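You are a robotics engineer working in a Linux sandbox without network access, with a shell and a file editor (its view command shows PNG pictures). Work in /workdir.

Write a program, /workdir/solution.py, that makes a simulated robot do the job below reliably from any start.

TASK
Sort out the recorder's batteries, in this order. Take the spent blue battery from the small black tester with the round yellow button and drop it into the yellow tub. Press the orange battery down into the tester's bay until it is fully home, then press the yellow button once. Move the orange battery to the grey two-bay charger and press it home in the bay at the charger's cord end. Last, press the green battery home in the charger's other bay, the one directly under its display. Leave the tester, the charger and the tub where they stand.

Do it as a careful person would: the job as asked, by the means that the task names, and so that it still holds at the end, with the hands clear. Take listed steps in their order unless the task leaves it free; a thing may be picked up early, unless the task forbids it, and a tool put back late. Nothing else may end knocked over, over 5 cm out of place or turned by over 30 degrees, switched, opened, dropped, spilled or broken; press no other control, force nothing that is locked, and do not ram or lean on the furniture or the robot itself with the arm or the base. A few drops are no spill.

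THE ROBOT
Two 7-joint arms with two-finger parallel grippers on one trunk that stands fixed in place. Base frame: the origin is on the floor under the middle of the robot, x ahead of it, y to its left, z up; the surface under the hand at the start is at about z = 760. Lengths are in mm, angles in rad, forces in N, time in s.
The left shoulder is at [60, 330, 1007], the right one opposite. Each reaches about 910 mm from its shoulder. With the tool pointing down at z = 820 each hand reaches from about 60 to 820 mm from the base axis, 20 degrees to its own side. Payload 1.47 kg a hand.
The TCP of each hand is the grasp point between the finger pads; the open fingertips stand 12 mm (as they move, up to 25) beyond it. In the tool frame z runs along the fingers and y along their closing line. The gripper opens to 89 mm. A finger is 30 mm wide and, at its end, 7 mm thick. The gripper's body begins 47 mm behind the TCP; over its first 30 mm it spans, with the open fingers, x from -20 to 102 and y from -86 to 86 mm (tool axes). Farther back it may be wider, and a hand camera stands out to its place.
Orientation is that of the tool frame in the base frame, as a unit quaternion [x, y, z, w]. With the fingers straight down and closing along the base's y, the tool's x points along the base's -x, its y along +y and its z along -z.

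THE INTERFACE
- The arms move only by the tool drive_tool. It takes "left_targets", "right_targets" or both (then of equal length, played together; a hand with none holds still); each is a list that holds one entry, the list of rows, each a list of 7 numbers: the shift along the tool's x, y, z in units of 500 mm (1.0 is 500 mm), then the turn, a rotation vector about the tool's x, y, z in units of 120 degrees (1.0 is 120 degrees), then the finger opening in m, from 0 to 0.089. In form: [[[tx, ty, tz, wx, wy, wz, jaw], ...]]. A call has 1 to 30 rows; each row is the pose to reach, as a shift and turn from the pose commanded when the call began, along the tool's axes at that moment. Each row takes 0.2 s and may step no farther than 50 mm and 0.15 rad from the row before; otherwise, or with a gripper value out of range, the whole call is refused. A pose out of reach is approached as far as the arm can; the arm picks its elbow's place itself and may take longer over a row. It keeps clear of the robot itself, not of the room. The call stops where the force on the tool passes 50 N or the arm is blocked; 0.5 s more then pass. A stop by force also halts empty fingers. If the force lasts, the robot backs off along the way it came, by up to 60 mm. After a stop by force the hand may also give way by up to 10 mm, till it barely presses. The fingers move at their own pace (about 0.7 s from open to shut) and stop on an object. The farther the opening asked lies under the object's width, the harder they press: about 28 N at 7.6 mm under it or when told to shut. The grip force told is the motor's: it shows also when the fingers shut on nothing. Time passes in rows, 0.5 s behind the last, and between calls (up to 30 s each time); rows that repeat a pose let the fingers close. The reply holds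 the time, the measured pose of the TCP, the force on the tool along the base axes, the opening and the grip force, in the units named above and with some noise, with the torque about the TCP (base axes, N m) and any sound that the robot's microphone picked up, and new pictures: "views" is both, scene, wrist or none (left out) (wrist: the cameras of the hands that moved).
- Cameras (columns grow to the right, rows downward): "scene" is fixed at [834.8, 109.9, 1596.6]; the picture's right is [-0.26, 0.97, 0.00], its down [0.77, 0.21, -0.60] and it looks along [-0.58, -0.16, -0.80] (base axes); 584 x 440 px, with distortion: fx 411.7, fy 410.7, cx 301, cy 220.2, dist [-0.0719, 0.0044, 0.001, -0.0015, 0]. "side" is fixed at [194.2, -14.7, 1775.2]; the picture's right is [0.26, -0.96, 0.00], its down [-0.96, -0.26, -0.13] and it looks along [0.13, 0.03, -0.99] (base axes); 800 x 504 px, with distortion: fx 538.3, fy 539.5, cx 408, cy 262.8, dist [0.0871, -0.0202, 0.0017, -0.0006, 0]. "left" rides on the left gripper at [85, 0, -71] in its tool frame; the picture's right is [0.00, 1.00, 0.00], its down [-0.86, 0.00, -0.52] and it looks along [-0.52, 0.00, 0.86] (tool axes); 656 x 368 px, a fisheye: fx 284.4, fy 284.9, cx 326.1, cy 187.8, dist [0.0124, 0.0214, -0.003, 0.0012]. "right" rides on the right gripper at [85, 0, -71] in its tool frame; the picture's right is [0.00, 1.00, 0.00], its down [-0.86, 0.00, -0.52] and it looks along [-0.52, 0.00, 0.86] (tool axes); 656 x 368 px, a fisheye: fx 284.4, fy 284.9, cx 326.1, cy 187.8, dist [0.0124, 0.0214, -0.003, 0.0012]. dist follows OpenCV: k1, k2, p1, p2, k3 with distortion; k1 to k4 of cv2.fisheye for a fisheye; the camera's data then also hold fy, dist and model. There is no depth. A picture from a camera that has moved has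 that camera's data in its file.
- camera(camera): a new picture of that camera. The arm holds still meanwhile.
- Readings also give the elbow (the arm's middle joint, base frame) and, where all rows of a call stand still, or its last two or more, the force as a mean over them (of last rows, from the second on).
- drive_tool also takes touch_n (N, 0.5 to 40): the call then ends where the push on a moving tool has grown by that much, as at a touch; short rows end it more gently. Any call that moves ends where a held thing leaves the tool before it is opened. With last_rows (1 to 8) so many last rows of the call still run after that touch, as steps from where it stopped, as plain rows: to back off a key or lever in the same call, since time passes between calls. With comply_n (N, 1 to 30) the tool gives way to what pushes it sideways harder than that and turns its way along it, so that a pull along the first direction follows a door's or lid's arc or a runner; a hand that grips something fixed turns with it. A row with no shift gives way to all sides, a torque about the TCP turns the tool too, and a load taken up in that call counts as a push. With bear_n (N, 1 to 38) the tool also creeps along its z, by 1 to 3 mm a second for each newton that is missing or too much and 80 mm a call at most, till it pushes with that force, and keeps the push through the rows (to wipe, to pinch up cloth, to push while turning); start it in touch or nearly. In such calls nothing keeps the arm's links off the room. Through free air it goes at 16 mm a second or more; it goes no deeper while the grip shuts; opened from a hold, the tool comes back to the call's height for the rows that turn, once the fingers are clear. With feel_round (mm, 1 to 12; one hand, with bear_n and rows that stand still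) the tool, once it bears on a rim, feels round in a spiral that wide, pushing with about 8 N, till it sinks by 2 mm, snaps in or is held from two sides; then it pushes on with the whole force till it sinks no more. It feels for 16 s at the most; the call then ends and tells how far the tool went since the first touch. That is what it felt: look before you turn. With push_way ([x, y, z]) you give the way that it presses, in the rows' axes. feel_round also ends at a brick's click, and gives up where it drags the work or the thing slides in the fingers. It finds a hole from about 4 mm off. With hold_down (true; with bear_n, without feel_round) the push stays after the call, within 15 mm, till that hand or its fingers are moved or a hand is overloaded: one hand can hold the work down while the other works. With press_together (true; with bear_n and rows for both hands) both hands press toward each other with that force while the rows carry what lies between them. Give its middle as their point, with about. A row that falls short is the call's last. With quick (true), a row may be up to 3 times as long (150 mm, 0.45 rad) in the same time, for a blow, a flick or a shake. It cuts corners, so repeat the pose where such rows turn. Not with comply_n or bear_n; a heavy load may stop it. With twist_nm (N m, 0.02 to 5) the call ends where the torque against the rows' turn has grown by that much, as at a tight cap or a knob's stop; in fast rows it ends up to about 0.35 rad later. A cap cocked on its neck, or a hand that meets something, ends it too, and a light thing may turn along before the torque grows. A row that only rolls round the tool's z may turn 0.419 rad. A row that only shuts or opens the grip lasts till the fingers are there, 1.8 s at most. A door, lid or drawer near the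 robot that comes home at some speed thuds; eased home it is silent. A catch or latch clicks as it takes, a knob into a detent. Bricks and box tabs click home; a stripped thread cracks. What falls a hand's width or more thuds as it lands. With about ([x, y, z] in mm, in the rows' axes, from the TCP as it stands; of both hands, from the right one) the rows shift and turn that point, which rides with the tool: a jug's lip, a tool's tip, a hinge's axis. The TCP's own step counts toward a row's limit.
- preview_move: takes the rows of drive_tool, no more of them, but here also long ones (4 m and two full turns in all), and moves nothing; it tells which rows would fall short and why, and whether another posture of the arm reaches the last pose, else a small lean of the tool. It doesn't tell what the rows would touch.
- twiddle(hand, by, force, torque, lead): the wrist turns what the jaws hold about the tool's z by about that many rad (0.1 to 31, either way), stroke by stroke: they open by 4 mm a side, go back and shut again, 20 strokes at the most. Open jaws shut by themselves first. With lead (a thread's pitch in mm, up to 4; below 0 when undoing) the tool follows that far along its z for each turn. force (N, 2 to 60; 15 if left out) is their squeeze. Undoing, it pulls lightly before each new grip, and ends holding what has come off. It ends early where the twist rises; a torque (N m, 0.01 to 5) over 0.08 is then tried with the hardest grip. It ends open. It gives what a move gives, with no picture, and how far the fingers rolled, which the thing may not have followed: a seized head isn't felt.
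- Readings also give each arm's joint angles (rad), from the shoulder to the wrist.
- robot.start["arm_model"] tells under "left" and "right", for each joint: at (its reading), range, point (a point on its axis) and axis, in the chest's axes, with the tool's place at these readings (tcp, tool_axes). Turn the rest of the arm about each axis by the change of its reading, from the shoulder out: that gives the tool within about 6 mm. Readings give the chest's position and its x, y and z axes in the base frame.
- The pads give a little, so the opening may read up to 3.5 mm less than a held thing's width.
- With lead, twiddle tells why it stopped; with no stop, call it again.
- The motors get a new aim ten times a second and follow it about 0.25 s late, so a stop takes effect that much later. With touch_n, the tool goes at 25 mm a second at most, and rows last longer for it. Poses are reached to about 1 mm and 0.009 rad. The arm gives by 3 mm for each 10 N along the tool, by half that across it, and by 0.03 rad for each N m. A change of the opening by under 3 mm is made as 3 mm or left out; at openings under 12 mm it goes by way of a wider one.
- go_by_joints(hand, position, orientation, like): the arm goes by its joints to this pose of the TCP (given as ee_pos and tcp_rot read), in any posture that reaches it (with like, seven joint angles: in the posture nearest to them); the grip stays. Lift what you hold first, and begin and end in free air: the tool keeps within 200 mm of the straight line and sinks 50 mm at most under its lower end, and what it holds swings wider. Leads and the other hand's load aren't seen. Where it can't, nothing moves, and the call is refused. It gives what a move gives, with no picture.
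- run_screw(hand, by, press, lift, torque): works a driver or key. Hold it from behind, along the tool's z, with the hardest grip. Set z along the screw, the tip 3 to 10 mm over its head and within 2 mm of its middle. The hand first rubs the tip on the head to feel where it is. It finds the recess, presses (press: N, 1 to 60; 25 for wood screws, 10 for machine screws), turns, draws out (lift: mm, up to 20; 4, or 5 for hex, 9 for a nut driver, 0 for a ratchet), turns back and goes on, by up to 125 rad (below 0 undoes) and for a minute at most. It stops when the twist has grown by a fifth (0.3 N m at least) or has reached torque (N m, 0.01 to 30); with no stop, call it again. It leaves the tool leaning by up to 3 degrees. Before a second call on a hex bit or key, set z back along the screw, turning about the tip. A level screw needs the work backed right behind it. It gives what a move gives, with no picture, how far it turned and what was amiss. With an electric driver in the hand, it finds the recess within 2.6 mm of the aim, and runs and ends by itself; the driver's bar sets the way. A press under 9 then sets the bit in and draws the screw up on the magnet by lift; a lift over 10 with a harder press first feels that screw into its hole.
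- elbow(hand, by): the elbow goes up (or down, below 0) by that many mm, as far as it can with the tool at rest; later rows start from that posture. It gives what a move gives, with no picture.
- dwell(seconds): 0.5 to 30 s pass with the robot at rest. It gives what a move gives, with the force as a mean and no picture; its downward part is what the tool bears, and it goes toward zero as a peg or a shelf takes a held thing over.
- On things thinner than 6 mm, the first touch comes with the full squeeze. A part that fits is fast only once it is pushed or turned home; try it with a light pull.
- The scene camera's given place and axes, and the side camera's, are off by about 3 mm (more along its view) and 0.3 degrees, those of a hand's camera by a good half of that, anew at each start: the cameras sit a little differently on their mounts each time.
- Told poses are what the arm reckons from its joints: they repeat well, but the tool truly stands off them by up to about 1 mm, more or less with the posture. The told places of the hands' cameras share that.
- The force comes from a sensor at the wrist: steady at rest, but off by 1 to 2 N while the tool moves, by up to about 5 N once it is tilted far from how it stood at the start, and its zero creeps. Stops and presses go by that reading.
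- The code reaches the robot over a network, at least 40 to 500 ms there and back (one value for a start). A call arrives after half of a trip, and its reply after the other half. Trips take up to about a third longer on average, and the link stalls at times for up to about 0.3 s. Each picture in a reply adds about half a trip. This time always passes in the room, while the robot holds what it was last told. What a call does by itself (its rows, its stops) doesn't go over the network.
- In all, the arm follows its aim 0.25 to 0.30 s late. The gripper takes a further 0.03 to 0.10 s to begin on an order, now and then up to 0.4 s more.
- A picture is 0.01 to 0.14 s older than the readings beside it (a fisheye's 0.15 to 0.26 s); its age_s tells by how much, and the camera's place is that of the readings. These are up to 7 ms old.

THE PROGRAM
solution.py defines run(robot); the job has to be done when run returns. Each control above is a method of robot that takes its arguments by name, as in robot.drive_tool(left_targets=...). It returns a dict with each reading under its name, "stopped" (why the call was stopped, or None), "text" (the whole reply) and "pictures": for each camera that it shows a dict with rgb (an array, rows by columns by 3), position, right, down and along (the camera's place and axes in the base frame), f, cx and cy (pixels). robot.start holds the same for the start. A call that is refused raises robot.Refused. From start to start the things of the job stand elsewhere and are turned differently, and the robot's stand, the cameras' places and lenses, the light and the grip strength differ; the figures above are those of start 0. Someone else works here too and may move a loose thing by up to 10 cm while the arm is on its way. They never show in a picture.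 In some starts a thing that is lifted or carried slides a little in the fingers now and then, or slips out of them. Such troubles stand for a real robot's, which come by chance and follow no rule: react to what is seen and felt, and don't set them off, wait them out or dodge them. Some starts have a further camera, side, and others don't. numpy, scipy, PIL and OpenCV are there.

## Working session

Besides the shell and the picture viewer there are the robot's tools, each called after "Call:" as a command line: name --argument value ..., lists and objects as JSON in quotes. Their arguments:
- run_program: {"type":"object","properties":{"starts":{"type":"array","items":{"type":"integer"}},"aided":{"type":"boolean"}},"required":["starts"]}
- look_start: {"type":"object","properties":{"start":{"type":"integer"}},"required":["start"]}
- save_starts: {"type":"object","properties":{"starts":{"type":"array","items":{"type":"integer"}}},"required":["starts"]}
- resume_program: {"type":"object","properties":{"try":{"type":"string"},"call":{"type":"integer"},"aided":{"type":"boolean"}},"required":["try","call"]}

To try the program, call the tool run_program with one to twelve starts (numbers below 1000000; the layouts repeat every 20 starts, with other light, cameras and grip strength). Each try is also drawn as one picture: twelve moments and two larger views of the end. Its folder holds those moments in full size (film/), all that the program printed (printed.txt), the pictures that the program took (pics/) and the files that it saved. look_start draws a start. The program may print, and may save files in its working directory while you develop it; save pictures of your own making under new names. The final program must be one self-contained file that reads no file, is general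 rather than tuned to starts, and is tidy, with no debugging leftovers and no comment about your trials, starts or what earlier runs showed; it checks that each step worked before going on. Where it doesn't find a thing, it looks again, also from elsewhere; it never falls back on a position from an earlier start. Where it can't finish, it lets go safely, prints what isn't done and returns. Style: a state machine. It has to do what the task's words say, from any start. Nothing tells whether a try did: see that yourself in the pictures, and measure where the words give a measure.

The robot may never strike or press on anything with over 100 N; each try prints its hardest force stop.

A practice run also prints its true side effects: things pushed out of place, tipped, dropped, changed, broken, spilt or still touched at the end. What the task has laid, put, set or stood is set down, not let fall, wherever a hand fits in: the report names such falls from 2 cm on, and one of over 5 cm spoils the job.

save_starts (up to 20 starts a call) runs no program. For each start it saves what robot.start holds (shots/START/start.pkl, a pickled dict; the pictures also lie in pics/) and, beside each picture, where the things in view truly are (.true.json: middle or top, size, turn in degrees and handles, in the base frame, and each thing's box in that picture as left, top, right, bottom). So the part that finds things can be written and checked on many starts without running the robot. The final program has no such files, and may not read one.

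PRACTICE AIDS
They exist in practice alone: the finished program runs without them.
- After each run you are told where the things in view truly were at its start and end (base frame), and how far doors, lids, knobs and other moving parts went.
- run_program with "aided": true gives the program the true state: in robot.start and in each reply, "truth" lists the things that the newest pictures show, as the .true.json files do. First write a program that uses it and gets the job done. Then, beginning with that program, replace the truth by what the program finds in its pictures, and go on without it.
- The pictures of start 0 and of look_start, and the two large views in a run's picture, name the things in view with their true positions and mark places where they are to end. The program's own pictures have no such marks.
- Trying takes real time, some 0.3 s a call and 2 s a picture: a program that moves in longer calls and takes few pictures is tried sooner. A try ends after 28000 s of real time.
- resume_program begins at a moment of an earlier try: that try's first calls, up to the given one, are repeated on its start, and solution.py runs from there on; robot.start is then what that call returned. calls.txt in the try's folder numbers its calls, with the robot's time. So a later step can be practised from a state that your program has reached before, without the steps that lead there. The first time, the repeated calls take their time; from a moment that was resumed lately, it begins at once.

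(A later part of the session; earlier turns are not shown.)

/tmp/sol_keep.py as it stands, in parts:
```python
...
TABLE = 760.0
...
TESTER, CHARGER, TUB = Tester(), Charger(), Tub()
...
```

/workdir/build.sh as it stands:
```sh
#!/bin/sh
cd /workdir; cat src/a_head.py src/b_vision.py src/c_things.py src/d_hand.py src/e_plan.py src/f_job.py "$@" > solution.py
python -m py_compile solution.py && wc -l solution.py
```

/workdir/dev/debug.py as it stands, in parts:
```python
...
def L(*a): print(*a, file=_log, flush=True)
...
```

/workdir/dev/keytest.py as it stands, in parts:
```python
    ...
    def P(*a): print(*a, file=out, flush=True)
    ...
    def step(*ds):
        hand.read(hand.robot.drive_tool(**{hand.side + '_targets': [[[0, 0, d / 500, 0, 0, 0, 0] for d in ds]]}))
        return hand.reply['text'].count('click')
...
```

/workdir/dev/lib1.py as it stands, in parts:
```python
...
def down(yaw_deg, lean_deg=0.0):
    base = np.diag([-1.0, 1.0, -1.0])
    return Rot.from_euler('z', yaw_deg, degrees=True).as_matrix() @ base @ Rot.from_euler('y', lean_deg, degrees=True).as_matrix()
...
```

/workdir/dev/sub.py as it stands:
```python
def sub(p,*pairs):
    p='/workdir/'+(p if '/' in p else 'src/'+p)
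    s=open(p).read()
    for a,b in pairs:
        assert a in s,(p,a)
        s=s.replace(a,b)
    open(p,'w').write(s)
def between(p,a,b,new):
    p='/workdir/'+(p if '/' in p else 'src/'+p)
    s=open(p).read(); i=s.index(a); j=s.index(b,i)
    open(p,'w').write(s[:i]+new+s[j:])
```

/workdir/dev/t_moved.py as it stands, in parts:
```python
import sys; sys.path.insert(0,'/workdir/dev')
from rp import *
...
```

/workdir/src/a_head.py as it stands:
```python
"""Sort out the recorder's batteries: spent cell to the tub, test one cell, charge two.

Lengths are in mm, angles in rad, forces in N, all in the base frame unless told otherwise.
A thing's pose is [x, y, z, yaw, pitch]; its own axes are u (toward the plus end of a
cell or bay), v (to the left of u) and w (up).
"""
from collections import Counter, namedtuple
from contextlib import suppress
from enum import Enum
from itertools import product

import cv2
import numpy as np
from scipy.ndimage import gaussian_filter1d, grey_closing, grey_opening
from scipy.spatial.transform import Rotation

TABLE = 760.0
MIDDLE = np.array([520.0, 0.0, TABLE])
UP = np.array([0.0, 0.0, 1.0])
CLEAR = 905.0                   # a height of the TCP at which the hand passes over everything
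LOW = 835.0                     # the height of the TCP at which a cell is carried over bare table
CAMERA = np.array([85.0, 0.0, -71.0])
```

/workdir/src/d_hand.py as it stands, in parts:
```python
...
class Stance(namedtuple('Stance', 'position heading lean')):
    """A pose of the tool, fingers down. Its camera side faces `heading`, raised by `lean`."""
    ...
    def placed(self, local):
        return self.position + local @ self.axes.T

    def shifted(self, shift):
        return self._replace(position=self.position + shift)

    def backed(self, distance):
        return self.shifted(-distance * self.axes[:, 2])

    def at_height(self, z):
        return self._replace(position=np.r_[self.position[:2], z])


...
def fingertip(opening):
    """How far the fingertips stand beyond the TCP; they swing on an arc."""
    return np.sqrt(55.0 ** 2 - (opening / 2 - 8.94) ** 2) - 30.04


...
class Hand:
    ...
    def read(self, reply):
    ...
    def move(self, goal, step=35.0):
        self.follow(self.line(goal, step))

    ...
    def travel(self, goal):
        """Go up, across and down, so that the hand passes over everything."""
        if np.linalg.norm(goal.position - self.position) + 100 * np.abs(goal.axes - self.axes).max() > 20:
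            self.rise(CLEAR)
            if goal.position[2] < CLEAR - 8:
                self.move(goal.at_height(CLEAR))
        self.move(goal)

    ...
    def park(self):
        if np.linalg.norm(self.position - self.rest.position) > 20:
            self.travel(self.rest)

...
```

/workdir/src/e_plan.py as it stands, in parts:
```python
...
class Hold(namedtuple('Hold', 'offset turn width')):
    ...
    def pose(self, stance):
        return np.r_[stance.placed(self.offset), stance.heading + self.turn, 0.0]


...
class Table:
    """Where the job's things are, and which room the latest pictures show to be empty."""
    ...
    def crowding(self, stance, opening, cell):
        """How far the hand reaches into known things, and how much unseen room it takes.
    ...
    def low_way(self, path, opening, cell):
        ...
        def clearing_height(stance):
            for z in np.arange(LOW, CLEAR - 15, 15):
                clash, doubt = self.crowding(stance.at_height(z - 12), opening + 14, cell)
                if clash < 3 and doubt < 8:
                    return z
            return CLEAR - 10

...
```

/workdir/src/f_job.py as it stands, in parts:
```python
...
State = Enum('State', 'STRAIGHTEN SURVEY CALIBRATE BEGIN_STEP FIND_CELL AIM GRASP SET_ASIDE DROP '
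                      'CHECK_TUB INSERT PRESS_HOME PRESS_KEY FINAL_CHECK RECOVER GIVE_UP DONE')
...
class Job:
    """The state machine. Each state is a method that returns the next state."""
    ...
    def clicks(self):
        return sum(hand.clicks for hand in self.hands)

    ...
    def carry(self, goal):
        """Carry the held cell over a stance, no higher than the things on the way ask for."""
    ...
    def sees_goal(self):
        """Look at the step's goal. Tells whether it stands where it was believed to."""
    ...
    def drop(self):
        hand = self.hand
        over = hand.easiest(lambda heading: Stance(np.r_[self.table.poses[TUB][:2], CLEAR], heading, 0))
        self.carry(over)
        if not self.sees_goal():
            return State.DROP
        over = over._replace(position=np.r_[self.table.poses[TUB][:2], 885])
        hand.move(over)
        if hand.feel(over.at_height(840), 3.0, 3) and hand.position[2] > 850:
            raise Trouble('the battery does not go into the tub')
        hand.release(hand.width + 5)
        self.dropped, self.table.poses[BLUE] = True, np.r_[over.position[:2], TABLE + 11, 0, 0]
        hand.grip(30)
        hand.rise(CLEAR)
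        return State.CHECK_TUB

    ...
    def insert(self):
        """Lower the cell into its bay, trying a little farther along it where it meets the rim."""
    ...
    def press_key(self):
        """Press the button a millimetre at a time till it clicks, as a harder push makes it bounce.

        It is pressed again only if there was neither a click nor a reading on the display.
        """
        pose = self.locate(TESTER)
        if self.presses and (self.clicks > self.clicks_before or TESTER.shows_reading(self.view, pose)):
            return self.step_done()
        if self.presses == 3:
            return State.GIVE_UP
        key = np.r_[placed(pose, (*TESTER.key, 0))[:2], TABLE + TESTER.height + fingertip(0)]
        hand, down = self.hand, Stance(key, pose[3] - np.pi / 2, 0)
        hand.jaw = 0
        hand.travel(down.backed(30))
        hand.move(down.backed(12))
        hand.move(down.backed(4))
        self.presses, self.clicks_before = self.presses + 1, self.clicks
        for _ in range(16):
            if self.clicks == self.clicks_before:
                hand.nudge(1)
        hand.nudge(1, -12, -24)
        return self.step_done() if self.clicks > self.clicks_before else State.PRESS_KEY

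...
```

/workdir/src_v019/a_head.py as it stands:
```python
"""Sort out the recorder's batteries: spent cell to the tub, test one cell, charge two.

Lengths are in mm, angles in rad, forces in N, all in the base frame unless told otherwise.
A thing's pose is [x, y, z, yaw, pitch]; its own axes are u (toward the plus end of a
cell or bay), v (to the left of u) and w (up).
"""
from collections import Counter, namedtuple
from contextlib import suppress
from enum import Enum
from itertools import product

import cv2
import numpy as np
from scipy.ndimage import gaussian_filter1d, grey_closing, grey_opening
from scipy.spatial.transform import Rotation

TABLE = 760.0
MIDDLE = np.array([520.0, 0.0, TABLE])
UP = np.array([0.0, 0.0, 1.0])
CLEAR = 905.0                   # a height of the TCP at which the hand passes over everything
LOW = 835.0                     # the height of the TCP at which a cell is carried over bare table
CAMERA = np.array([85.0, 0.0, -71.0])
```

```bash
cd /workdir && cat src/c_things.py; cat dev/keytest.py; cat dev/crowd.py; cat dev/debug.py; cat dev/keysum.py; cat st.sh
```

```text
# ---------------------------------------------------------------- the things of the job

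class Thing:
    """What the search and the fit need to know of a thing.

    `parts` are patches whose colours `score` judges; `anchor` lies on one of the `seeds`.
    `outline` holds the edge pieces that `measure` looks for. The search tries the heights
    in `levels`, and a sighting counts if its score and support reach `sure`.
    """
    symmetry, anchor = 360, (0.0, 0.0)

    def plain(self, view, point):
        return view.rgb

    def seeds(self, plan):
        return pale_spots(plan)

    def parallax(self, pose, view):
        return np.zeros(5)

    def edges(self, pose, view):
        middle, along, across = np.moveaxis(np.array(self.outline), 1, 0)
        turn = axes_of(pose).T
        return Edges(placed(pose, middle), along @ turn, across @ turn)


class Tub(Thing):
    """A round yellow tub. Its pose is that of its rim."""
    name, height, radius, symmetry = 'tub', 85.0, 50.5, 10
    levels, sure, spread = (TABLE + height,), (0.45, 0.5), (8, 8, 1.0, 1e-4, 1e-4)
    outline = disc_edges(0, 0, radius, 0, 24)
    parts = [piece[:1] for ring in (25, 44, 55) for piece in disc_edges(0, 0, ring, 0, 24)]

    @staticmethod
    def yellow(colours):
        return np.clip((tone(colours) @ [-2.2, 1.0] - 0.3) / 0.3, 0, 1)

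    def seeds(self, plan):
        return cv2.blur(np.nan_to_num(self.yellow(plan)), (41, 41)) > 0.7

    def score(self, colours):
        yellow = np.nan_to_num(self.yellow(colours), nan=0.3)
        return 1.6 * (yellow[:48].mean(0) - 0.6 * yellow[48:].mean(0) - 0.25)

    def measure(self, view, edges, reach):
        offsets = np.arange(-1.5 * reach, 1.5 * reach + 0.01, 0.25)
        return peaks(-slopes(view, edges, offsets) @ [0.0, 1.0, -1.0], offsets, 4.0)

    def top(self, pose, u, v, margin):
        return TABLE + self.height * (np.hypot(u, v) < self.radius + 1.5 * margin)

    def shows_blue(self, view, pose):
        """Whether something much bluer than the tub lies on its floor."""
        floor = patch(-36, 36, -36, 36, 1.0)
        floor = floor[np.linalg.norm(floor, axis=1) < 36] + np.r_[pose[:2], TABLE + 12]
        red, _, blue = view.sample(floor[None], cv2.blur(view.rgb, (3, 3)))[0].T
        return np.sum(blue > 0.55 * red + 1) > 120


class Device(Thing):
    """A flat box with a pale display and battery bays. Its pose is that of its top face."""
    spread, recess = (5, 5, 2.5, 0.15, 1e-4), 2.45

    def plain(self, view, point):
        """The picture without the display's lettering."""
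        size = max(2, round(4.5 / view.grain(point)))
        return grey_closing(view.rgb, (size, size, 1))

    def measure(self, view, edges, reach):
        offsets = np.arange(-reach, reach + 0.01, 0.15)
        return peaks(-slopes(view, edges, offsets)[..., :2].mean(2), offsets, 2.0)

    def top(self, pose, u, v, margin):
        return TABLE + self.height * (np.maximum(abs(u) - self.half[0], abs(v) - self.half[1]) < margin)

    def seat(self, pose, bay):
        """The pose of a cell that is home in this bay."""
        return np.r_[placed(pose, (0, self.bays[bay], 0))[:2], TABLE + self.height - self.recess, pose[3], 0]


class Tester(Device):
    name, height, half = 'tester', 20.8, (36.0, 37.5)
    levels, sure, bays = (TABLE + height,), (0.6, 0.75), {'bay': 21.2}
    display, key, anchor = (-30.4, 6.1, -17.45, -1.05), (21.0, -9.25), (-12.0, -9.0)
    outline = box_edges(*display) + disc_edges(*key, 7.6, 1.0, 4)
    parts = [patch(-28, -14, -15, -3, 4), patch(-10, 4, -15, -3, 4), patch(17, 25, -13, -5, 4),
             patch(-28, -4, 3, 9, 6), patch(4, 28, 3, 9, 6), patch(-28, -4, -22, -22, 6),
             patch(4, 28, -22, -22, 6), patch(9.7, 9.7, -15, -3, 4)]

    def score(self, colours):
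        light = colours[..., 1]
        screen, key, case = light[:2].min(0), colours[2], light[3:].max(0)
        yellow = tone(key - colours[:2].mean(0))
        return grade([(screen - case) / 0.5, (key[:, 1] - case) / 0.4,
                      (yellow[:, 1] - 2 * np.abs(yellow[:, 0] - 0.3)) / 0.5,
                      (0.45 - np.linalg.norm(tone(colours[3:].mean(0)) - WHITE, axis=1)) / 0.2,
                      (0.55 - np.linalg.norm(tone(colours[:2].mean(0)) - WHITE, axis=1)) / 0.2])

    def top(self, pose, u, v, margin):
        """The button counts as tall, so that the fingers keep off it."""
        button = np.hypot(u - self.key[0], v - self.key[1]) < 8 + margin
        return super().top(pose, u, v, margin) + 8 * button

    def shows_reading(self, view, pose):
        light = view.sample(placed(pose, patch(-28, 4, -15, -3.5, 0.7))[None])[0, :, 1]
        return np.percentile(light, 8) < 0.65 * np.percentile(light, 80)


class Charger(Device):
    name, height, half = 'charger', 27.0, (37.5, 52.5)
    levels, sure, bays = (TABLE + height,), (0.5, 0.53), {'cord bay': 27.8, 'display bay': 5.75}
    display, anchor = (-20.1, 20.1, -32.3, -14.1), (0.0, -23.0)
    outline = box_edges(*display) + [piece for v in bays.values()
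                                     for piece in box_edges(-25.6, 25.6, v - 7.7, v + 7.7, False)]
    parts = [patch(-18, -2, -30, -16, 4), patch(2, 18, -30, -16, 4),
             patch(-29, -24, -30, -16, 5), patch(24, 29, -30, -16, 5),
             patch(-24, 24, -38, -38, 6), patch(-24, 24, -8, -8, 6),
             patch(-24, 24, 16.8, 16.8, 6), patch(-28, 28, 42, 42, 7),
             patch(-22, 14, 1, 11, 5), patch(-22, 14, 23, 33, 5)]

    def score(self, colours):
        light = colours[..., 1]
        case, rib = colours[2:8], colours[6]
        grey = np.linalg.norm(tone(case) - WHITE, axis=2)
        bays = np.linalg.norm(colours[8:] - rib, axis=2)
        return grade([(light[:2].min(0) - light[2:6].max(0)) / 0.25,
                      (0.4 - np.sort(grey, axis=0)[-2]) / 0.2, (0.6 - grey.max(0)) / 0.2,
                      (0.9 - np.ptp(light[2:8], axis=0)) / 0.4, bays.min(0) / 0.25,
                      (1.25 - light[:2].mean(0) + light[2:6].mean(0)) / 0.3])


class Cell(Thing):
    """An AA cell: a coloured sleeve with a white cap at its plus end."""
    length, radius = 50.3, 7.15
    levels, sure = (TABLE + 8, TABLE + 26), (0.6, 0.7)
    slices, cap_from, cap_to, anchor = (-19.0, -8.0, 3.0, 10.0, 19.5), 15.4, 23.7, (19.5, 0.0)
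    spread = (5, 5, 4, 0.15, 1e-4)
    stretches = ((-22, -11), (-10, 1), (2, 12), (17.5, 21.5))
    parts = ([patch(*stretch, -4.5, 4.5, 3) for stretch in stretches]
             + [patch(*stretch, v, v, 3) for stretch in stretches for v in (-11.5, 11.5)]
             + [patch(29, 29, -5, 5), patch(-29.5, -29.5, -5, 5)])

    def __init__(self, name, hue):
        self.name = name
        self.hue = np.array([np.cos(np.radians(hue)), np.sin(np.radians(hue))])

    def parallax(self, pose, view):
        """How far the cell truly lies along its axis from where its top side makes it seem."""
        u, sight = axes_of(pose)[:, 0], view.position - pose[:3]
        return np.r_[u * 0.85 * self.radius * (sight @ u) / np.linalg.norm(np.cross(u, sight)), 0, 0]

    def score(self, colours):
        sleeve, cap = colours[:3], colours[3]
        tint = tone(sleeve - cap)
        pure = tint @ self.hue - 2.5 * np.abs(tint @ [-self.hue[1], self.hue[0]])
        shine = (sleeve.mean(0) - cap).max(1)
        rise = sleeve[[0, 0, 1, 1, 2, 2, 0]] - colours[[4, 5, 6, 7, 8, 9, 13]]
        flanks = np.maximum(rise.max(2), tone(rise) @ self.hue)
        return grade([pure.min(0) / 0.25,
                      ((tone(sleeve) - WHITE) @ self.hue).min(0) / 0.2,
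                      (shine + 0.75) / 0.3, (0.4 - shine) / 0.25,
                      (0.55 - np.linalg.norm(tone(cap) - WHITE, axis=1)) / 0.25,
                      second_least(cap[:, 2] - colours[10:13, :, 2]) / 0.5,
                      second_least(flanks[:6]) / 0.4, flanks[6] / 0.35,
                      (0.7 - np.ptp(sleeve.max(2), axis=0)) / 0.4])

    def edges(self, pose, view):
        """First slices of the axis, each with a flank to either side; then the cross edges."""
        u = axes_of(pose)[:, 0]
        side = unit(np.cross(u, view.position - pose[:3]))
        front = np.cross(side, u)
        pieces = [(at * u, 4 * u, side) for at in self.slices]
        for at, way in ((self.cap_from, -u), (self.cap_to, u), (-self.length / 2, -u)):
            pieces += [(at * u + self.radius * (0.87 * front + lateral * side), 2 * side, way)
                       for lateral in (-0.5, 0.5)]
        middle, along, across = np.moveaxis(np.array(pieces), 1, 0)
        return Edges(pose[:3] + middle, along, across)

    def measure(self, view, edges, reach):
        count, step = len(self.slices), self.radius / 40
        inner = int(reach / step)
        offsets = step * np.arange(-inner - 40, inner + 41)
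        slope = slopes(view, edges, offsets, streak=3.5)
        strength = np.linalg.norm(slope, axis=2) + 1e-6
        flanks = 2 / (1 / strength[:count, :-80] + 1 / strength[:count, 80:])
        cap = -slope[count:-2, 40:-40, 0 if self.hue[1] < -0.5 else 2]
        return peaks(np.vstack([flanks, cap, strength[-2:, 40:-40]]), offsets[40:-40], 3.0)

    def top(self, pose, u, v, margin):
        inside = np.maximum(abs(u) - self.length / 2, abs(v) - self.radius) < margin - 3
        return np.where(inside, pose[2] + self.radius, TABLE)


TESTER, CHARGER, TUB = Tester(), Charger(), Tub()
BLUE, ORANGE, GREEN = Cell('blue battery', -119), Cell('orange battery', 60), Cell('green battery', 176)


def _exp(self):
    out = open('key.txt', 'w')
    rng = np.random.default_rng(1)
    def P(*a): print(*a, file=out, flush=True)
    home = None
    def get():
        pose = self.locate(TESTER)
        P('down reading', TESTER.shows_reading(self.view, pose))
        key = np.r_[placed(pose, (*TESTER.key, 0))[:2], TABLE + TESTER.height + fingertip(0)]
        self.hand.jaw = 0
        down = Stance(key, pose[3] - np.pi / 2, 0)
        self.hand.travel(down.backed(30))
        return down
    def step(*ds):
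        hand.read(hand.robot.drive_tool(**{hand.side + '_targets': [[[0, 0, d / 500, 0, 0, 0, 0] for d in ds]]}))
        return hand.reply['text'].count('click')
    for rnd in range(20):
        down = get(); hand = self.hand
        home = down.position if home is None else home
        if np.linalg.norm(home - down.position) > 25:
            hand.move(down.backed(7))
            hand.drive([down.backed(b) for b in (4, 2, 0, -2)] + [down.backed(-2).shifted((home - down.position) * k / 10) for k in range(1, 11)])
            hand.rise(830)
            down = get()
        names = ['step'] if rnd == 0 else list(rng.permutation(['step', 'step+1', 'open3', 'open5', 'lean5', 'turn5'] * 2 + ['step', 'step+1']))
        for name in names:
            d = down.shifted(rng.uniform(-1, 1, 3) * [1, 1, 0.4])
            if name == 'turn5': d = d._replace(heading=d.heading + 0.8)
            if name == 'lean5':
                e = d._replace(lean=0.15)
                d = e.shifted(d.placed(np.array([0, 0, fingertip(0)])) - e.placed(np.array([-10, 0, fingertip(0)])))
            hand.move(d.backed(12)); hand.move(d.backed(4))
            t0 = hand.reply['text'].count('click')
            if name.startswith('step'):
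                for k in range(14):
                    n = step(1.0)
                    if n: break
                z = hand.position[2] - down.position[2]; F = hand.reply[hand.side + '_force'][2]; st = hand.reply['stopped']
                m = step(1, -9, -18) if name == 'step+1' else step(-9, -18)
                P(name, t0 + n + m, 'ST' if st or hand.reply['stopped'] else '-', n, m, f'k{k} z{z:.1f} F{F}')
            else:
                n = step(*range(1, 5 + int(name[-1])))
                z = hand.position[2] - d.position[2]; F = hand.reply[hand.side + '_force']; st = hand.reply['stopped']
                m = step(-11, -20)
                P(name, t0 + n + m, 'ST' if st or hand.reply['stopped'] else '-', n, m, f'z{z:.1f} F{F}')
    hand.park()
    return State.DONE
Job.begin_step = _exp


# ---- development only: put the tub right beside the orange cell
_bs = Job.begin_step
_C = {'done': False}
def _crowd(self):
    if _C['done']: return _bs(self)
    _C['done'] = True
    rng = np.random.default_rng(int(abs(self.robot.start['pictures']['scene']['position'][0]) * 1000) + 2)
    o = self.locate(ORANGE); tub = self.locate(TUB); hand = self.hand
    for k in range(100000):
        a = rng.uniform(0, 6.283); p = tub[:2] + rng.uniform(20, 100) * np.array([np.cos(a), np.sin(a)])
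        u, v, _ = (np.r_[p, o[2]] - o[:3]) @ axes_of(o)
        gap = np.hypot(max(abs(u) - 25, 0), max(abs(v) - 7, 0)) - 50.5
        ok = 4 < gap < 14 and np.hypot(p[0] - self.table.poses[TESTER][0] + 169, p[1] - self.table.poses[TESTER][1] + 160) > 135
        for dev in (TESTER, CHARGER):
            u2, v2, _ = (np.r_[p, 780] - self.table.poses[dev][:3]) @ axes_of(self.table.poses[dev])
            ok &= np.hypot(max(abs(u2) - dev.half[0], 0), max(abs(v2) - dev.half[1], 0)) > 56
        ok &= p[1] < self.table.poses[CHARGER][1] - 50
        if ok: break
    else:
        L('CROWD none'); return _bs(self)
    h = hand.bearing(tub)
    side = np.array([-np.sin(h), np.cos(h)]) * 48.5
    a = Stance(np.r_[tub[:2] + side, 850], h, 0); b = Stance(np.r_[p + side, 850], h, 0)
    hand.jaw = 30; hand.travel(a.at_height(905)); hand.move(a, 15); hand.grip(0)
    hand.move(a.at_height(885), 10); hand.move(b.at_height(885), 15); hand.feel(b.at_height(848), 2, 10)
    hand.grip(30); hand.rise(CLEAR)
    old = self.table.poses[TUB]; now = self.locate(TUB); self.table.poses[TUB] = old
    del self.table.poses[ORANGE]
    L('CROWD tub', now[:2], 'wanted', p, f'gap {gap:.0f} u {u:.0f} v {v:.0f}', 'orange', o[:2])
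    return _bs(self)
Job.begin_step = _crowd


# ---- development only
import time as _t
np.set_printoptions(precision=1, suppress=True, linewidth=220)
_log = open('log.txt', 'w')
def L(*a): print(*a, file=_log, flush=True)
def _wrap_state(name):
    f = getattr(Job, name)
    def g(self):
        L(f"== {name} t={self.hand.reply['clock']:.0f} {self.hand.side} todo={len(self.todo)}")
        return f(self)
    setattr(Job, name, g)
for _s in State:
    if _s is not State.DONE: _wrap_state(_s.name.lower())
_drive = Hand.drive
def _d(self, path, **o):
    try:
        return _drive(self, path, **o)
    finally:
        r = self.reply; g = path[-1]
        extra = [l for l in r['text'].split('\n') if l.startswith('heard') or 'reach' in l]
        L(f"   {self.side[0]} {len(path)} zmax {max(s.position[2] for s in path):.0f} to {g.position} h{np.degrees(wrap(g.heading)):.0f} l{g.lean:.2f} err {self.position-g.position} w{self.width} q {self.joints[[0,2,6]]}", o or '', (r['stopped'] or '')[:90], *extra)
Hand.drive = _d
_sight = sightings
def sightings(thing, view, centre, half, g=()):
    t = _t.time(); S = _sight(thing, view, centre, half, g)
    L(f'   see {thing.name} {half} {_t.time()-t:.1f}s', *[f'{s.pose[:3]} {np.degrees(s.pose[3]):.1f} s{s.score:.2f} u{s.support:.2f};' for s in S[:2]])
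    return S
_fit = fit
def fit(thing, views, pose, spread, reaches):
    f = _fit(thing, views, pose, spread, reaches)
    if len(views) > 1: L(f'   fit {thing.name} {f.pose[:3]} {np.degrees(f.pose[3:])} u{f.support:.2f} like {likeness(thing, views[-1], f.pose):.2f}')
    if spread[0] == 1.0: L(f'      held {axes_of(pose).T @ (f.pose[:3]-pose[:3])} z {f.pose[2]:.1f} u{f.support:.2f} like {likeness(thing, views[-1], f.pose):.2f}')
    return f
_mf = mount_from
def mount_from(*a):
    m, d = _mf(*a); L('   mount', m*[1,1,1,1e3,1e3,1e3], f'{d:.2f}'); return m, d
_bg = Table.best_grip
def _b(self, *a):
    t = _t.time(); g = _bg(self, *a)
    L(f'   grip cost {g.cost:.1f} {g.stance.position} turn {np.degrees(g.hold.turn):.0f} lean {g.stance.lean} off {g.hold.offset} open {g.opening} rest {g.resting} direct {g.direct} {_t.time()-t:.1f}s')
    return g
Table.best_grip = _b
_mh = Job.measure_hold
def _m(self):
    a = self.hand.hold.offset; _mh(self); L('   hold', a, '->', self.hand.hold.offset)
Job.measure_hold = _m
_look = Hand.look
def _l(self):
    v = _look(self); L('   look'); return v
Hand.look = _l

_feel = Hand.feel
def _f(self, goal, force, slow):
    r = _feel(self, goal, force, slow)
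    if force == 2.5:
        job = _job[0]; seat = job.seat(job.step); p = self.hold.pose(self.stance)
        d = axes_of(seat).T @ (p[:3] - seat[:3])
        L(f'INS {self.side} {job.step.cell.name[:5]} {job.step.goal.name} u {d[0]:.2f} v {d[1]:.2f} w {d[2]:.2f} heldu {_job[1]:.2f} touched {r}')
    return r
Hand.feel = _f
_job = [None, 0]
def _m(self):
    _job[0] = self; hand = self.hand; a = hand.hold.offset; e = hand.hold.pose(hand.stance)
    _mh(self); L('   hold', a, '->', hand.hold.offset)
    _job[1] = hand.hold.offset[1]
Job.measure_hold = _m

_st = Hand.straighten
def _s2(self):
    t = self.reply['clock']; _st(self); L('   straight', self.side, self.joints, self.linkage.solve(self.rest), self.position, self.reply['stopped'], f"{self.reply['clock']-t:.1f}s")
Hand.straighten = _s2

_wait = Hand.wait
def _w(self, s):
    try: _wait(self, s)
    finally:
        for l in self.reply['text'].split('\n'):
            if l.startswith('heard'): L('   dwell', l)
Hand.wait = _w

_nudge = Hand.nudge
def _n(self, *d):
    _nudge(self, *d); r = self.reply
    L('   nudge', d, self.position, r[self.side + '_force'], *[l for l in r['text'].split('\n') if l.startswith('heard')])
Hand.nudge = _n
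import sys,collections
tot=collections.defaultdict(collections.Counter)
for r in sys.argv[1:]:
    c=collections.defaultdict(collections.Counter)
    for l in open(r+'/key.txt'):
        w=l.split()
        if w[0]=='down' or len(w)<3: continue
        for d in (c,tot):
            d[w[0]]['n']+=1; d[w[0]]['c'+w[1]]+=w[1]!='1'; d[w[0]]['ST']+=w[2]=='ST'
    print(r,{k:{a:b for a,b in v.items() if b} for k,v in sorted(c.items())})
for k,v in sorted(tot.items()): print(k,{a:b for a,b in v.items() if b})
#!/bin/sh
# state sequences with the usual stretches abbreviated
for d in "$@"; do echo "${d#runs/}: $(grep '^== ' $d/log.txt | awk '{printf "%s ", $2}' | sed 's/begin_step/|/g; s/find_cell/find/g; s/press_/p_/g; s/calibrate/cal/g; s/aim aim aim /aim aim /g; s/straighten survey cal cal cal |/S|/; s/ find aim aim grasp drop check_tub /T/; s/ find aim aim grasp insert find p_home /I/g; s/ p_key /K/; s/ final_check/F/') $(grep 'mount' $d/log.txt | awk '{printf "%s ", $NF}') clicks $(grep -o 'click' $d/log.txt | wc -l) ins $(grep -c ^INS $d/log.txt) $(grep -o 'FAULT no side' $d/log.txt)"; done
```

```bash
cd /workdir && python - <<'E'
s=open('dev/keytest.py').read()
a=s.index("        names = ")
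new='''        names = ['leanstep'] if rnd == 0 else list(rng.permutation(['flatstep', 'leanstep', 'leanstep', 'flatopen', 'leanopen'] * 2))
        for name in names:
            d = down.shifted(rng.uniform(-1, 1, 3) * [1, 1, 0.4])
            if name.startswith('lean'):
                e = d._replace(lean=0.15)
                d = e.shifted(d.placed(np.array([0, 0, fingertip(0)])) - e.placed(np.array([-14.5, 0, fingertip(0)])))
            hand.move(d.backed(12)); hand.move(d.backed(4))
            t0 = hand.reply['text'].count('click')
            if name.endswith('step'):
                for k in range(14):
                    n = step(1.0)
                    if n: break
                z = hand.position[2] - d.position[2]; F = hand.reply[hand.side + '_force'][2]; st = hand.reply['stopped']
                m = step(1, -12, -24)
                P(name, t0 + n + m, 'ST' if st or hand.reply['stopped'] else '-', n, m, f'k{k} z{z:.1f} F{F}')
            else:
                n = step(*range(1, 8))
                z = hand.position[2] - d.position[2]; F = hand.reply[hand.side + '_force']; st = hand.reply['stopped']
                m = step(-11, -24)
                P(name, t0 + n + m, 'ST' if st or hand.reply['stopped'] else '-', n, m, f'z{z:.1f} F{F}')
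    hand.park()
    return State.DONE
Job.begin_step = _exp
'''
open('dev/keytest.py','w').write(s[:a]+new)
E
./build.sh dev/keytest.py; ls runs | tail -8
```

```text
1394 solution.py
031_start71
031_start72
032_start73
032_start75
032_start76
032_start77
032_start78
032_start79
```

Call:
run_program --starts '[61,76,67]'

```text
start 61: the program ran to its end; ended at 1524 s after 1417 calls; force stops 0; side effects: none; picture: runs/033_start61/film.png
truly, at the start (base frame, mm): alkaline battery middle [519.0, -190.0, 779.0], turned 90.0 degrees; used battery tub middle [324.0, -133.0, 803.0], turned 103.0 degrees; rechargeable battery middle [421.0, -221.0, 767.0], turned 49.0 degrees; tester bay top [519.0, -190.0, 771.0], turned 90.0 degrees; test key middle [549.0, -169.0, 781.0], slid to -0.0 (shut 0.0, open 1.0); rear charger bay top [437.0, -52.0, 777.0], turned 94.0 degrees; rechargeable battery middle [524.0, 20.0, 767.0], turned 20.0 degrees; front charger bay top [459.0, -50.0, 777.0], turned 94.0 degrees; battery charger plug middle [287.0, 12.0, 828.0], turned 90.0 degrees; card backup drive plug middle [287.0, 108.0, 828.0], turned 90.0 degrees; battery charger cord middle [344.0, -19.0, 768.0]; copy key middle [504.0, 148.0, 792.0], slid to -0.0 (shut 0.0, open 1.0); card backup drive cord middle [350.0, 132.0, 768.0]; battery charger middle [465.0, -50.0, 773.0], turned 94.0 degrees; card backup drive middle [480.0, 150.0, 776.0], turned 85.0 degrees; memory card middle [599.0, 67.0, 761.0], turned 102.0 degrees
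truly, at the end (base frame, mm): alkaline battery middle [525.0, -187.0, 779.0], turned 90.0 degrees; used battery tub middle [324.0, -133.0, 803.0], turned 103.0 degrees; rechargeable battery middle [421.0, -221.0, 767.0], turned 49.0 degrees; tester bay top [526.0, -187.0, 771.0], turned 90.0 degrees; test key middle [556.0, -166.0, 781.0], slid to -0.0 (shut 0.0, open 1.0); rear charger bay top [437.0, -52.0, 777.0], turned 94.0 degrees; rechargeable battery middle [524.0, 20.0, 767.0], turned 20.0 degrees; front charger bay top [459.0, -50.0, 777.0], turned 94.0 degrees; headphones middle [371.0, -350.0, 800.0], turned 90.0 degrees; card backup drive plug middle [287.0, 108.0, 828.0], turned 90.0 degrees; card backup drive cord middle [350.0, 132.0, 768.0]; headphone cable middle [379.0, -570.0, 762.0]; copy key middle [504.0, 148.0, 792.0], slid to -0.0 (shut 0.0, open 1.0); card backup drive middle [480.0, 150.0, 776.0], turned 85.0 degrees; battery tester middle [547.0, -187.0, 770.0], turned 90.0 degrees; battery charger plug middle [287.0, 12.0, 828.0], turned 90.0 degrees
truly, parts that move: test key slides from 0 (shut) to 1 (open) mm: -0 at the start, -0 to 1.2 on the way, -0 at the end; copy key slides from 0 (shut) to 1 (open) mm: -0 at the start, -0 to -0 on the way, -0 at the end; power switch slides from 0 (shut) to 9 (open) mm: 0 at the start, 0 to 0 on the way, 0 at the end

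start 76: the program ran to its end; ended at 1642 s after 1309 calls; force stops 0; side effects: none; picture: runs/033_start76/film.png
truly, at the start (base frame, mm): alkaline battery middle [569.0, -140.0, 779.0], turned 90.0 degrees; used battery tub middle [339.0, -127.0, 803.0], turned -88.0 degrees; rechargeable battery middle [494.0, -155.0, 767.0], turned 4.0 degrees; tester bay top [569.0, -140.0, 771.0], turned 90.0 degrees; test key middle [599.0, -119.0, 781.0], slid to -0.0 (shut 0.0, open 1.0); rear charger bay top [487.0, -2.0, 777.0], turned 94.0 degrees; rechargeable battery middle [685.0, 178.0, 767.0], turned -48.0 degrees; front charger bay top [509.0, 0.0, 777.0], turned 94.0 degrees; battery charger plug middle [337.0, 62.0, 828.0], turned 90.0 degrees; card backup drive plug middle [337.0, 158.0, 828.0], turned 90.0 degrees; battery charger cord middle [394.0, 31.0, 768.0]; headphones middle [421.0, -300.0, 800.0], turned 90.0 degrees; card backup drive cord middle [400.0, 182.0, 768.0]; battery charger middle [515.0, 0.0, 773.0], turned 94.0 degrees; copy key middle [554.0, 198.0, 792.0], slid to -0.0 (shut 0.0, open 1.0); card backup drive middle [530.0, 200.0, 776.0], turned 85.0 degrees
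truly, at the end (base frame, mm): alkaline battery middle [546.0, -151.0, 779.0], turned 93.0 degrees; used battery tub middle [339.0, -127.0, 803.0], turned -88.0 degrees; rechargeable battery middle [494.0, -155.0, 767.0], turned 4.0 degrees; tester bay top [547.0, -151.0, 771.0], turned 93.0 degrees; test key middle [575.0, -128.0, 781.0], slid to -0.0 (shut 0.0, open 1.0); rear charger bay top [487.0, -2.0, 777.0], turned 94.0 degrees; rechargeable battery middle [685.0, 178.0, 767.0], turned -48.0 degrees; front charger bay top [509.0, 0.0, 777.0], turned 94.0 degrees; headphones middle [421.0, -300.0, 800.0], turned 90.0 degrees; card backup drive plug middle [337.0, 158.0, 828.0], turned 90.0 degrees; card backup drive cord middle [400.0, 182.0, 768.0]; headphone cable middle [429.0, -520.0, 762.0]; battery charger plug middle [337.0, 62.0, 828.0], turned 90.0 degrees; card backup drive middle [530.0, 200.0, 776.0], turned 85.0 degrees; copy key middle [554.0, 198.0, 792.0], slid to -0.0 (shut 0.0, open 1.0); battery tester middle [568.0, -150.0, 770.0], turned 93.0 degrees
truly, parts that move: test key slides from 0 (shut) to 1 (open) mm: -0 at the start, -0 to 1.2 on the way, -0 at the end; copy key slides from 0 (shut) to 1 (open) mm: -0 at the start, -0 to -0 on the way, -0 at the end; power switch slides from 0 (shut) to 9 (open) mm: 0 at the start, 0 to 0 on the way, 0 at the end

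start 67: the program ran to its end; ended at 1654 s after 1305 calls; force stops 0; side effects: none; picture: runs/033_start67/film.png
truly, at the start (base frame, mm): alkaline battery middle [569.0, -90.0, 779.0], turned 90.0 degrees; used battery tub middle [372.0, -52.0, 803.0], turned 110.0 degrees; rechargeable battery middle [462.0, -57.0, 767.0], turned 89.0 degrees; tester bay top [569.0, -90.0, 771.0], turned 90.0 degrees; test key middle [599.0, -69.0, 781.0], slid to -0.0 (shut 0.0, open 1.0); rear charger bay top [487.0, 48.0, 777.0], turned 94.0 degrees; rechargeable battery middle [701.0, 217.0, 767.0], turned 33.0 degrees; front charger bay top [509.0, 50.0, 777.0], turned 94.0 degrees; battery charger plug middle [337.0, 112.0, 828.0], turned 90.0 degrees; card backup drive plug middle [337.0, 208.0, 828.0], turned 90.0 degrees; headphones middle [421.0, -250.0, 800.0], turned 90.0 degrees; battery charger cord middle [394.0, 81.0, 768.0]; card backup drive cord middle [400.0, 232.0, 768.0]; battery tester middle [590.0, -90.0, 770.0], turned 90.0 degrees; battery charger middle [515.0, 50.0, 773.0], turned 94.0 degrees; copy key middle [554.0, 248.0, 792.0], slid to -0.0 (shut 0.0, open 1.0)
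truly, at the end (base frame, mm): alkaline battery middle [548.0, -103.0, 779.0], turned 90.0 degrees; used battery tub middle [372.0, -52.0, 803.0], turned 110.0 degrees; rechargeable battery middle [462.0, -57.0, 767.0], turned 89.0 degrees; tester bay top [549.0, -103.0, 771.0], turned 90.0 degrees; test key middle [578.0, -82.0, 781.0], slid to -0.0 (shut 0.0, open 1.0); rear charger bay top [487.0, 48.0, 777.0], turned 94.0 degrees; rechargeable battery middle [701.0, 217.0, 767.0], turned 33.0 degrees; front charger bay top [509.0, 50.0, 777.0], turned 94.0 degrees; card backup drive plug middle [337.0, 208.0, 828.0], turned 90.0 degrees; headphones middle [421.0, -250.0, 800.0], turned 90.0 degrees; card backup drive cord middle [400.0, 232.0, 768.0]; battery charger plug middle [337.0, 112.0, 828.0], turned 90.0 degrees; headphone cable middle [429.0, -469.0, 762.0]; card backup drive middle [530.0, 250.0, 776.0], turned 85.0 degrees; copy key middle [554.0, 248.0, 792.0], slid to -0.0 (shut 0.0, open 1.0); battery charger cord middle [394.0, 81.0, 768.0]
truly, parts that move: test key slides from 0 (shut) to 1 (open) mm: -0 at the start, -0 to 1.2 on the way, -0 at the end; copy key slides from 0 (shut) to 1 (open) mm: -0 at the start, -0 to -0 on the way, -0 at the end; power switch slides from 0 (shut) to 9 (open) mm: 0 at the start, 0 to 0 on the way, 0 at the end
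```

```bash
cd /workdir; python dev/keysum.py runs/033_*; for r in runs/033_*; do echo $r; awk '$1!="down" && $2!=1' $r/key.txt | head -20; grep leanstep $r/key.txt | head -8; done
```

```text
runs/033_start61 {'flatopen': {'n': 38}, 'flatstep': {'n': 38}, 'leanopen': {'n': 38}, 'leanstep': {'n': 77}}
runs/033_start67 {'flatopen': {'n': 38}, 'flatstep': {'n': 38}, 'leanopen': {'n': 38}, 'leanstep': {'n': 77}}
runs/033_start76 {'flatopen': {'n': 38}, 'flatstep': {'n': 38}, 'leanopen': {'n': 38}, 'leanstep': {'n': 77}}
flatopen {'n': 114}
flatstep {'n': 114}
leanopen {'n': 114}
leanstep {'n': 231}
runs/033_start61
leanstep 1 - 1 0 k4 z0.8 F5.3
leanstep 1 - 1 0 k4 z0.6 F4.1
leanstep 1 - 1 0 k4 z0.9 F3.7
leanstep 1 - 1 0 k4 z1.2 F3.7
leanstep 1 - 1 0 k4 z0.6 F4.2
leanstep 1 - 1 0 k5 z0.6 F4.8
leanstep 1 - 1 0 k4 z0.8 F4.4
leanstep 1 - 1 0 k4 z0.6 F4.4
runs/033_start67
leanstep 1 - 1 0 k4 z0.9 F1.7
leanstep 1 - 1 0 k3 z0.2 F2.1
leanstep 1 - 1 0 k2 z0.7 F1.6
leanstep 1 - 1 0 k4 z0.6 F1.6
leanstep 1 - 1 0 k3 z0.9 F1.5
leanstep 1 - 1 0 k3 z0.7 F1.7
leanstep 1 - 1 0 k3 z0.9 F1.6
leanstep 1 - 1 0 k3 z0.4 F1.7
runs/033_start76
leanstep 1 - 1 0 k3 z1.4 F1.8
leanstep 1 - 1 0 k3 z0.5 F2.3
leanstep 1 - 1 0 k3 z0.6 F3.1
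leanstep 1 - 1 0 k4 z0.6 F3.5
leanstep 1 - 1 0 k4 z0.4 F3.2
leanstep 1 - 1 0 k4 z0.6 F3.5
leanstep 1 - 1 0 k3 z0.7 F2.8
leanstep 1 - 1 0 k3 z0.6 F2.4
```

```bash
cd /workdir && grep -n -A32 '== press_key' runs/032_start76/log.txt | cut -c1-200; grep -n click runs/032_start76/log.txt | cut -c1-250
```

```text
198:== press_key t=242 right todo=3
199-   r 4 zmax 905 to [ 529.  -162.3  905. ] h20 l0.25 err [ 0.4  0.4 -0.7] w0.0 q [-0.9  1.3  0.1]  
200-   look
201-   see tester 110.0 0.4s [ 589.7 -140.2  778.8] 91.4 s1.18 u1.00; [ 589.7 -140.2  779. ] 91.4 s1.18 u1.00;
202-   r 4 zmax 905 to [ 598.5 -119.   905. ] h1 l0.00 err [-0.6  0.2  0.5] w0.0 q [-0.3  0.9  0.7]  
203-   r 3 zmax 882 to [ 598.5 -119.   835. ] h1 l0.00 err [ 0.4  0.2 -0.2] w0.0 q [-0.3  0.8  0.7]  
204-   r 1 zmax 817 to [ 598.5 -119.   817. ] h1 l0.00 err [0.4 0.3 0.3] w0.0 q [-0.3  0.8  0.7]  
205-   r 1 zmax 809 to [ 598.5 -119.   809. ] h1 l0.00 err [-0.6 -0.1 -0.1] w0.0 q [-0.3  0.8  0.7]  
206-   nudge (1,) [ 598.5 -119.7  807.6] [0.4, 0.2, 0.7]
207-   nudge (1,) [ 598.2 -119.6  806.7] [0.6, 0.3, 0.9]
208-   nudge (1,) [ 597.7 -119.4  805.8] [1.0, 0.5, 2.2] heard: click, click
209-   nudge (1, -12, -24) [ 597.8 -119.9  829.3] [0.5, 0.1, 0.6]
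210-== begin_step t=256 right todo=2
211-== find_cell t=256 right todo=2
212-   r 4 zmax 905 to [ 597.7 -119.9  905. ] h1 l0.00 err [-0.5 -0.3  0.1] w0.0 q [-0.3  0.9  0.7]  
213-   r 4 zmax 905 to [ 508.1 -162.8  905. ] h20 l0.25 err [ 0.3 -0.8 -0.8] w0.0 q [-0.9  1.3 -0.2]  
214-   look
215-   see orange battery 110.0 0.5s [ 568.7 -141.2  775.8] 91.6 s1.27 u1.00; [ 568.6 -141.2  775.2] 91.6 s1.27 u1.00;
216-   see tub 110.0 0.0s [ 376.5 -157.6  844.7] 4.0 s-0.27 u0.32;
217-   see tester 110.0 0.4s [ 588.9 -140.5  778.9] 91.4 s1.18 u1.00; [ 588.9 -140.5  779.1] 91.4 s1.18 u1.00;
218-   see charger 110.0 0.3s [515.1   0.1 786.2] 94.3 s1.22 u1.00; [515.1   0.1 786.2] 94.3 s1.22 u1.00;
219-   see blue battery 110.0 0.3s [ 568.7 -141.2  775.4] 91.6 s-7.30 u1.00;
220-   see green battery 110.0 0.4s [465.6 -10.5 768.4] 94.0 s0.08 u0.48; [ 603.1 -151.2  767.8] -26.4 s0.05 u0.28;
221-== aim t=260 right todo=2
222-   grip cost 8.9 [ 568.7 -141.2  803.6] turn 90 lean 0 off [ 0.   0.  25.3] open 62 rest True direct True 0.2s
223-   r 4 zmax 914 to [ 568.7 -141.2  913.6] h2 l0.00 err [-0.7  0.2 -0. ] w0.0 q [-0.5  1.   0.6]  
224-   look
225-   see tub 110.0 0.0s [ 375.9 -171.5  844.9] 4.0 s-0.06 u0.12;
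226-   see tester 110.0 0.3s [ 587.7 -140.7  778.9] 91.4 s1.22 u1.00; [ 587.7 -140.7  779.2] 91.4 s1.22 u1.00;
227-   see charger 110.0 0.4s [514.3   0.2 785.9] 94.4 s1.23 u0.93; [514.4   0.1 785.9] 94.4 s1.23 u0.93;
228-   fit orange battery [ 568.7 -141.7  781.4] [91.7 -0.3] u0.83 like 1.28
229-== aim t=266 right todo=2
230-   grip cost 8.9 [ 568.7 -141.7  803.6] turn 90 lean 0 off [ 0.   0.  25.3] open 62 rest True direct True 0.2s
208:   nudge (1,) [ 597.7 -119.4  805.8] [1.0, 0.5, 2.2] heard: click, click
```

```bash
cd /workdir && for f in $(grep -l slipped runs/*/printed.txt); do d=$(dirname $f); echo "== $d: $(grep -c FAULT $d/log.txt 2>/dev/null) faults; $(tr '\n' '|' < $f | cut -c1-300)"; done
```

```text
== runs/019_start22: 0 faults; INSERT: the battery slipped out of the fingers|The job is done.|
== runs/021_start48: 4 faults; INSERT: the battery slipped out of the fingers|INSERT: the battery slipped out of the fingers|GRASP: the battery slipped out of the fingers|The job is done.|
== runs/021_start49: 1 faults; DROP: the battery slipped out of the fingers|GRASP: something is in the way of the fingers|GRASP: something is in the way of the fingers|GRASP: something is in the way of the fingers|GRASP: something is in the way of the fingers|GRASP: something is in the way of the fingers|INSERT: the battery slipp
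== runs/021_start50: 3 faults; INSERT: the battery slipped out of the fingers|INSERT: the battery slipped out of the fingers|GRASP: the battery slipped out of the fingers|The job is done.|
== runs/021_start51: 2 faults; INSERT: the battery slipped out of the fingers|INSERT: the battery slipped out of the fingers|The job is done.|
== runs/021_start52: 3 faults; DROP: the battery slipped out of the fingers|INSERT: the battery slipped out of the fingers|INSERT: the battery slipped out of the fingers|The job is done.|
== runs/021_start53: 4 faults; DROP: the battery slipped out of the fingers|SET_ASIDE: the battery slipped out of the fingers|SET_ASIDE: the battery slipped out of the fingers|The job is done.|
== runs/021_start54: 3 faults; DROP: the battery slipped out of the fingers|DROP: the battery slipped out of the fingers|DROP: the battery slipped out of the fingers|The job is done.|
== runs/021_start55: 3 faults; GRASP: the battery slipped out of the fingers|GRASP: the battery slipped out of the fingers|INSERT: the battery slipped out of the fingers|The job is done.|
== runs/023_start56: 3 faults; DROP: the battery slipped out of the fingers|DROP: the battery slipped out of the fingers|GRASP: the battery slipped out of the fingers|INSERT: the battery slipped out of the fingers|The job is done.|
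== runs/023_start57: 2 faults; GRASP: the battery slipped out of the fingers|The job is done.|
== runs/023_start58: 4 faults; DROP: the battery slipped out of the fingers|DROP: the battery slipped out of the fingers|INSERT: the battery slipped out of the fingers|The job is done.|
== runs/023_start59: 3 faults; INSERT: the battery slipped out of the fingers|INSERT: the battery slipped out of the fingers|The job is done.|
== runs/023_start60: 3 faults; INSERT: the battery slipped out of the fingers|INSERT: the battery slipped out of the fingers|The job is done.|
== runs/023_start61: 3 faults; DROP: the battery slipped out of the fingers|DROP: the battery slipped out of the fingers|GRASP: the fingers missed the orange battery|The job is done.|
== runs/023_start62: 4 faults; DROP: the battery slipped out of the fingers|GRASP: the battery slipped out of the fingers|GRASP: the battery slipped out of the fingers|The job is done.|
== runs/027_start61: 3 faults; DROP: the battery slipped out of the fingers|DROP: the battery slipped out of the fingers|The job is done.|
== runs/027_start63: 3 faults; INSERT: the battery slipped out of the fingers|GRASP: the battery slipped out of the fingers|The job is done.|
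== runs/027_start64: 4 faults; INSERT: the battery slipped out of the fingers|The job is done.|
== runs/027_start66: 4 faults; INSERT: the battery slipped out of the fingers|INSERT: the battery slipped out of the fingers|INSERT: the battery slipped out of the fingers|The job is done.|
== runs/027_start67: 3 faults; INSERT: the battery slipped out of the fingers|INSERT: the battery slipped out of the fingers|The job is done.|
== runs/032_start75: 0 faults; INSERT: the battery slipped out of the fingers|The job is done.|
```

```bash
cd /workdir && python - <<'E'
import sys; sys.path.insert(0,'/workdir/dev')
from sub import *
sub('f_job.py',
("""        self.carry(over)
        if not self.sees_goal():
            return State.DROP
""","""        hand.travel(over)
        if not self.sees_goal():
            return State.DROP
"""),
('''        """Press the button a millimetre at a time till it clicks, as a harder push makes it bounce.

        It is pressed again only if there was neither a click nor a reading on the display.
        """
''','''        """Press the button with the fingertips' edge, a millimetre at a time till it clicks.

        It is pressed again only if there was neither a click nor a reading on the display.
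        """
'''),
("""        key = np.r_[placed(pose, (*TESTER.key, 0))[:2], TABLE + TESTER.height + fingertip(0)]
        hand, down = self.hand, Stance(key, pose[3] - np.pi / 2, 0)
        hand.jaw = 0
""","""        key = np.r_[placed(pose, (*TESTER.key, 0))[:2], TABLE + TESTER.height]
        hand, down = self.hand, Stance(key, pose[3] - np.pi / 2, 0.15)
        down, hand.jaw = down.shifted(-down.axes @ [-14.5, 0, fingertip(0)]), 0
"""))
sub('e_plan.py',("if clash < 3 and doubt < 8:","if clash < 3 and doubt < 2.5:"))
E
cat >> dev/debug.py <<'E'

_lw = Table.low_way
def _lw2(self, path, opening, cell):
    tab = [[self.crowding(s.at_height(z - 12), opening + 14, cell) for z in (835, 850, 865, 880)] for s in path]
    for thr in (8, 4, 2.5):
        L(f'   LOWWAY {thr} {cell.name[:5]}', ''.join(str(next((k for k, (c, d) in enumerate(r) if c < 3 and d < thr), 4)) for r in tab))
    L('   LOWWAY doubt', ' '.join(f'{r[0][1]:.0f}' for r in tab))
    return _lw(self, path, opening, cell)
Table.low_way = _lw2
E
./build.sh dev/debug.py
```

```text
1441 solution.py
```

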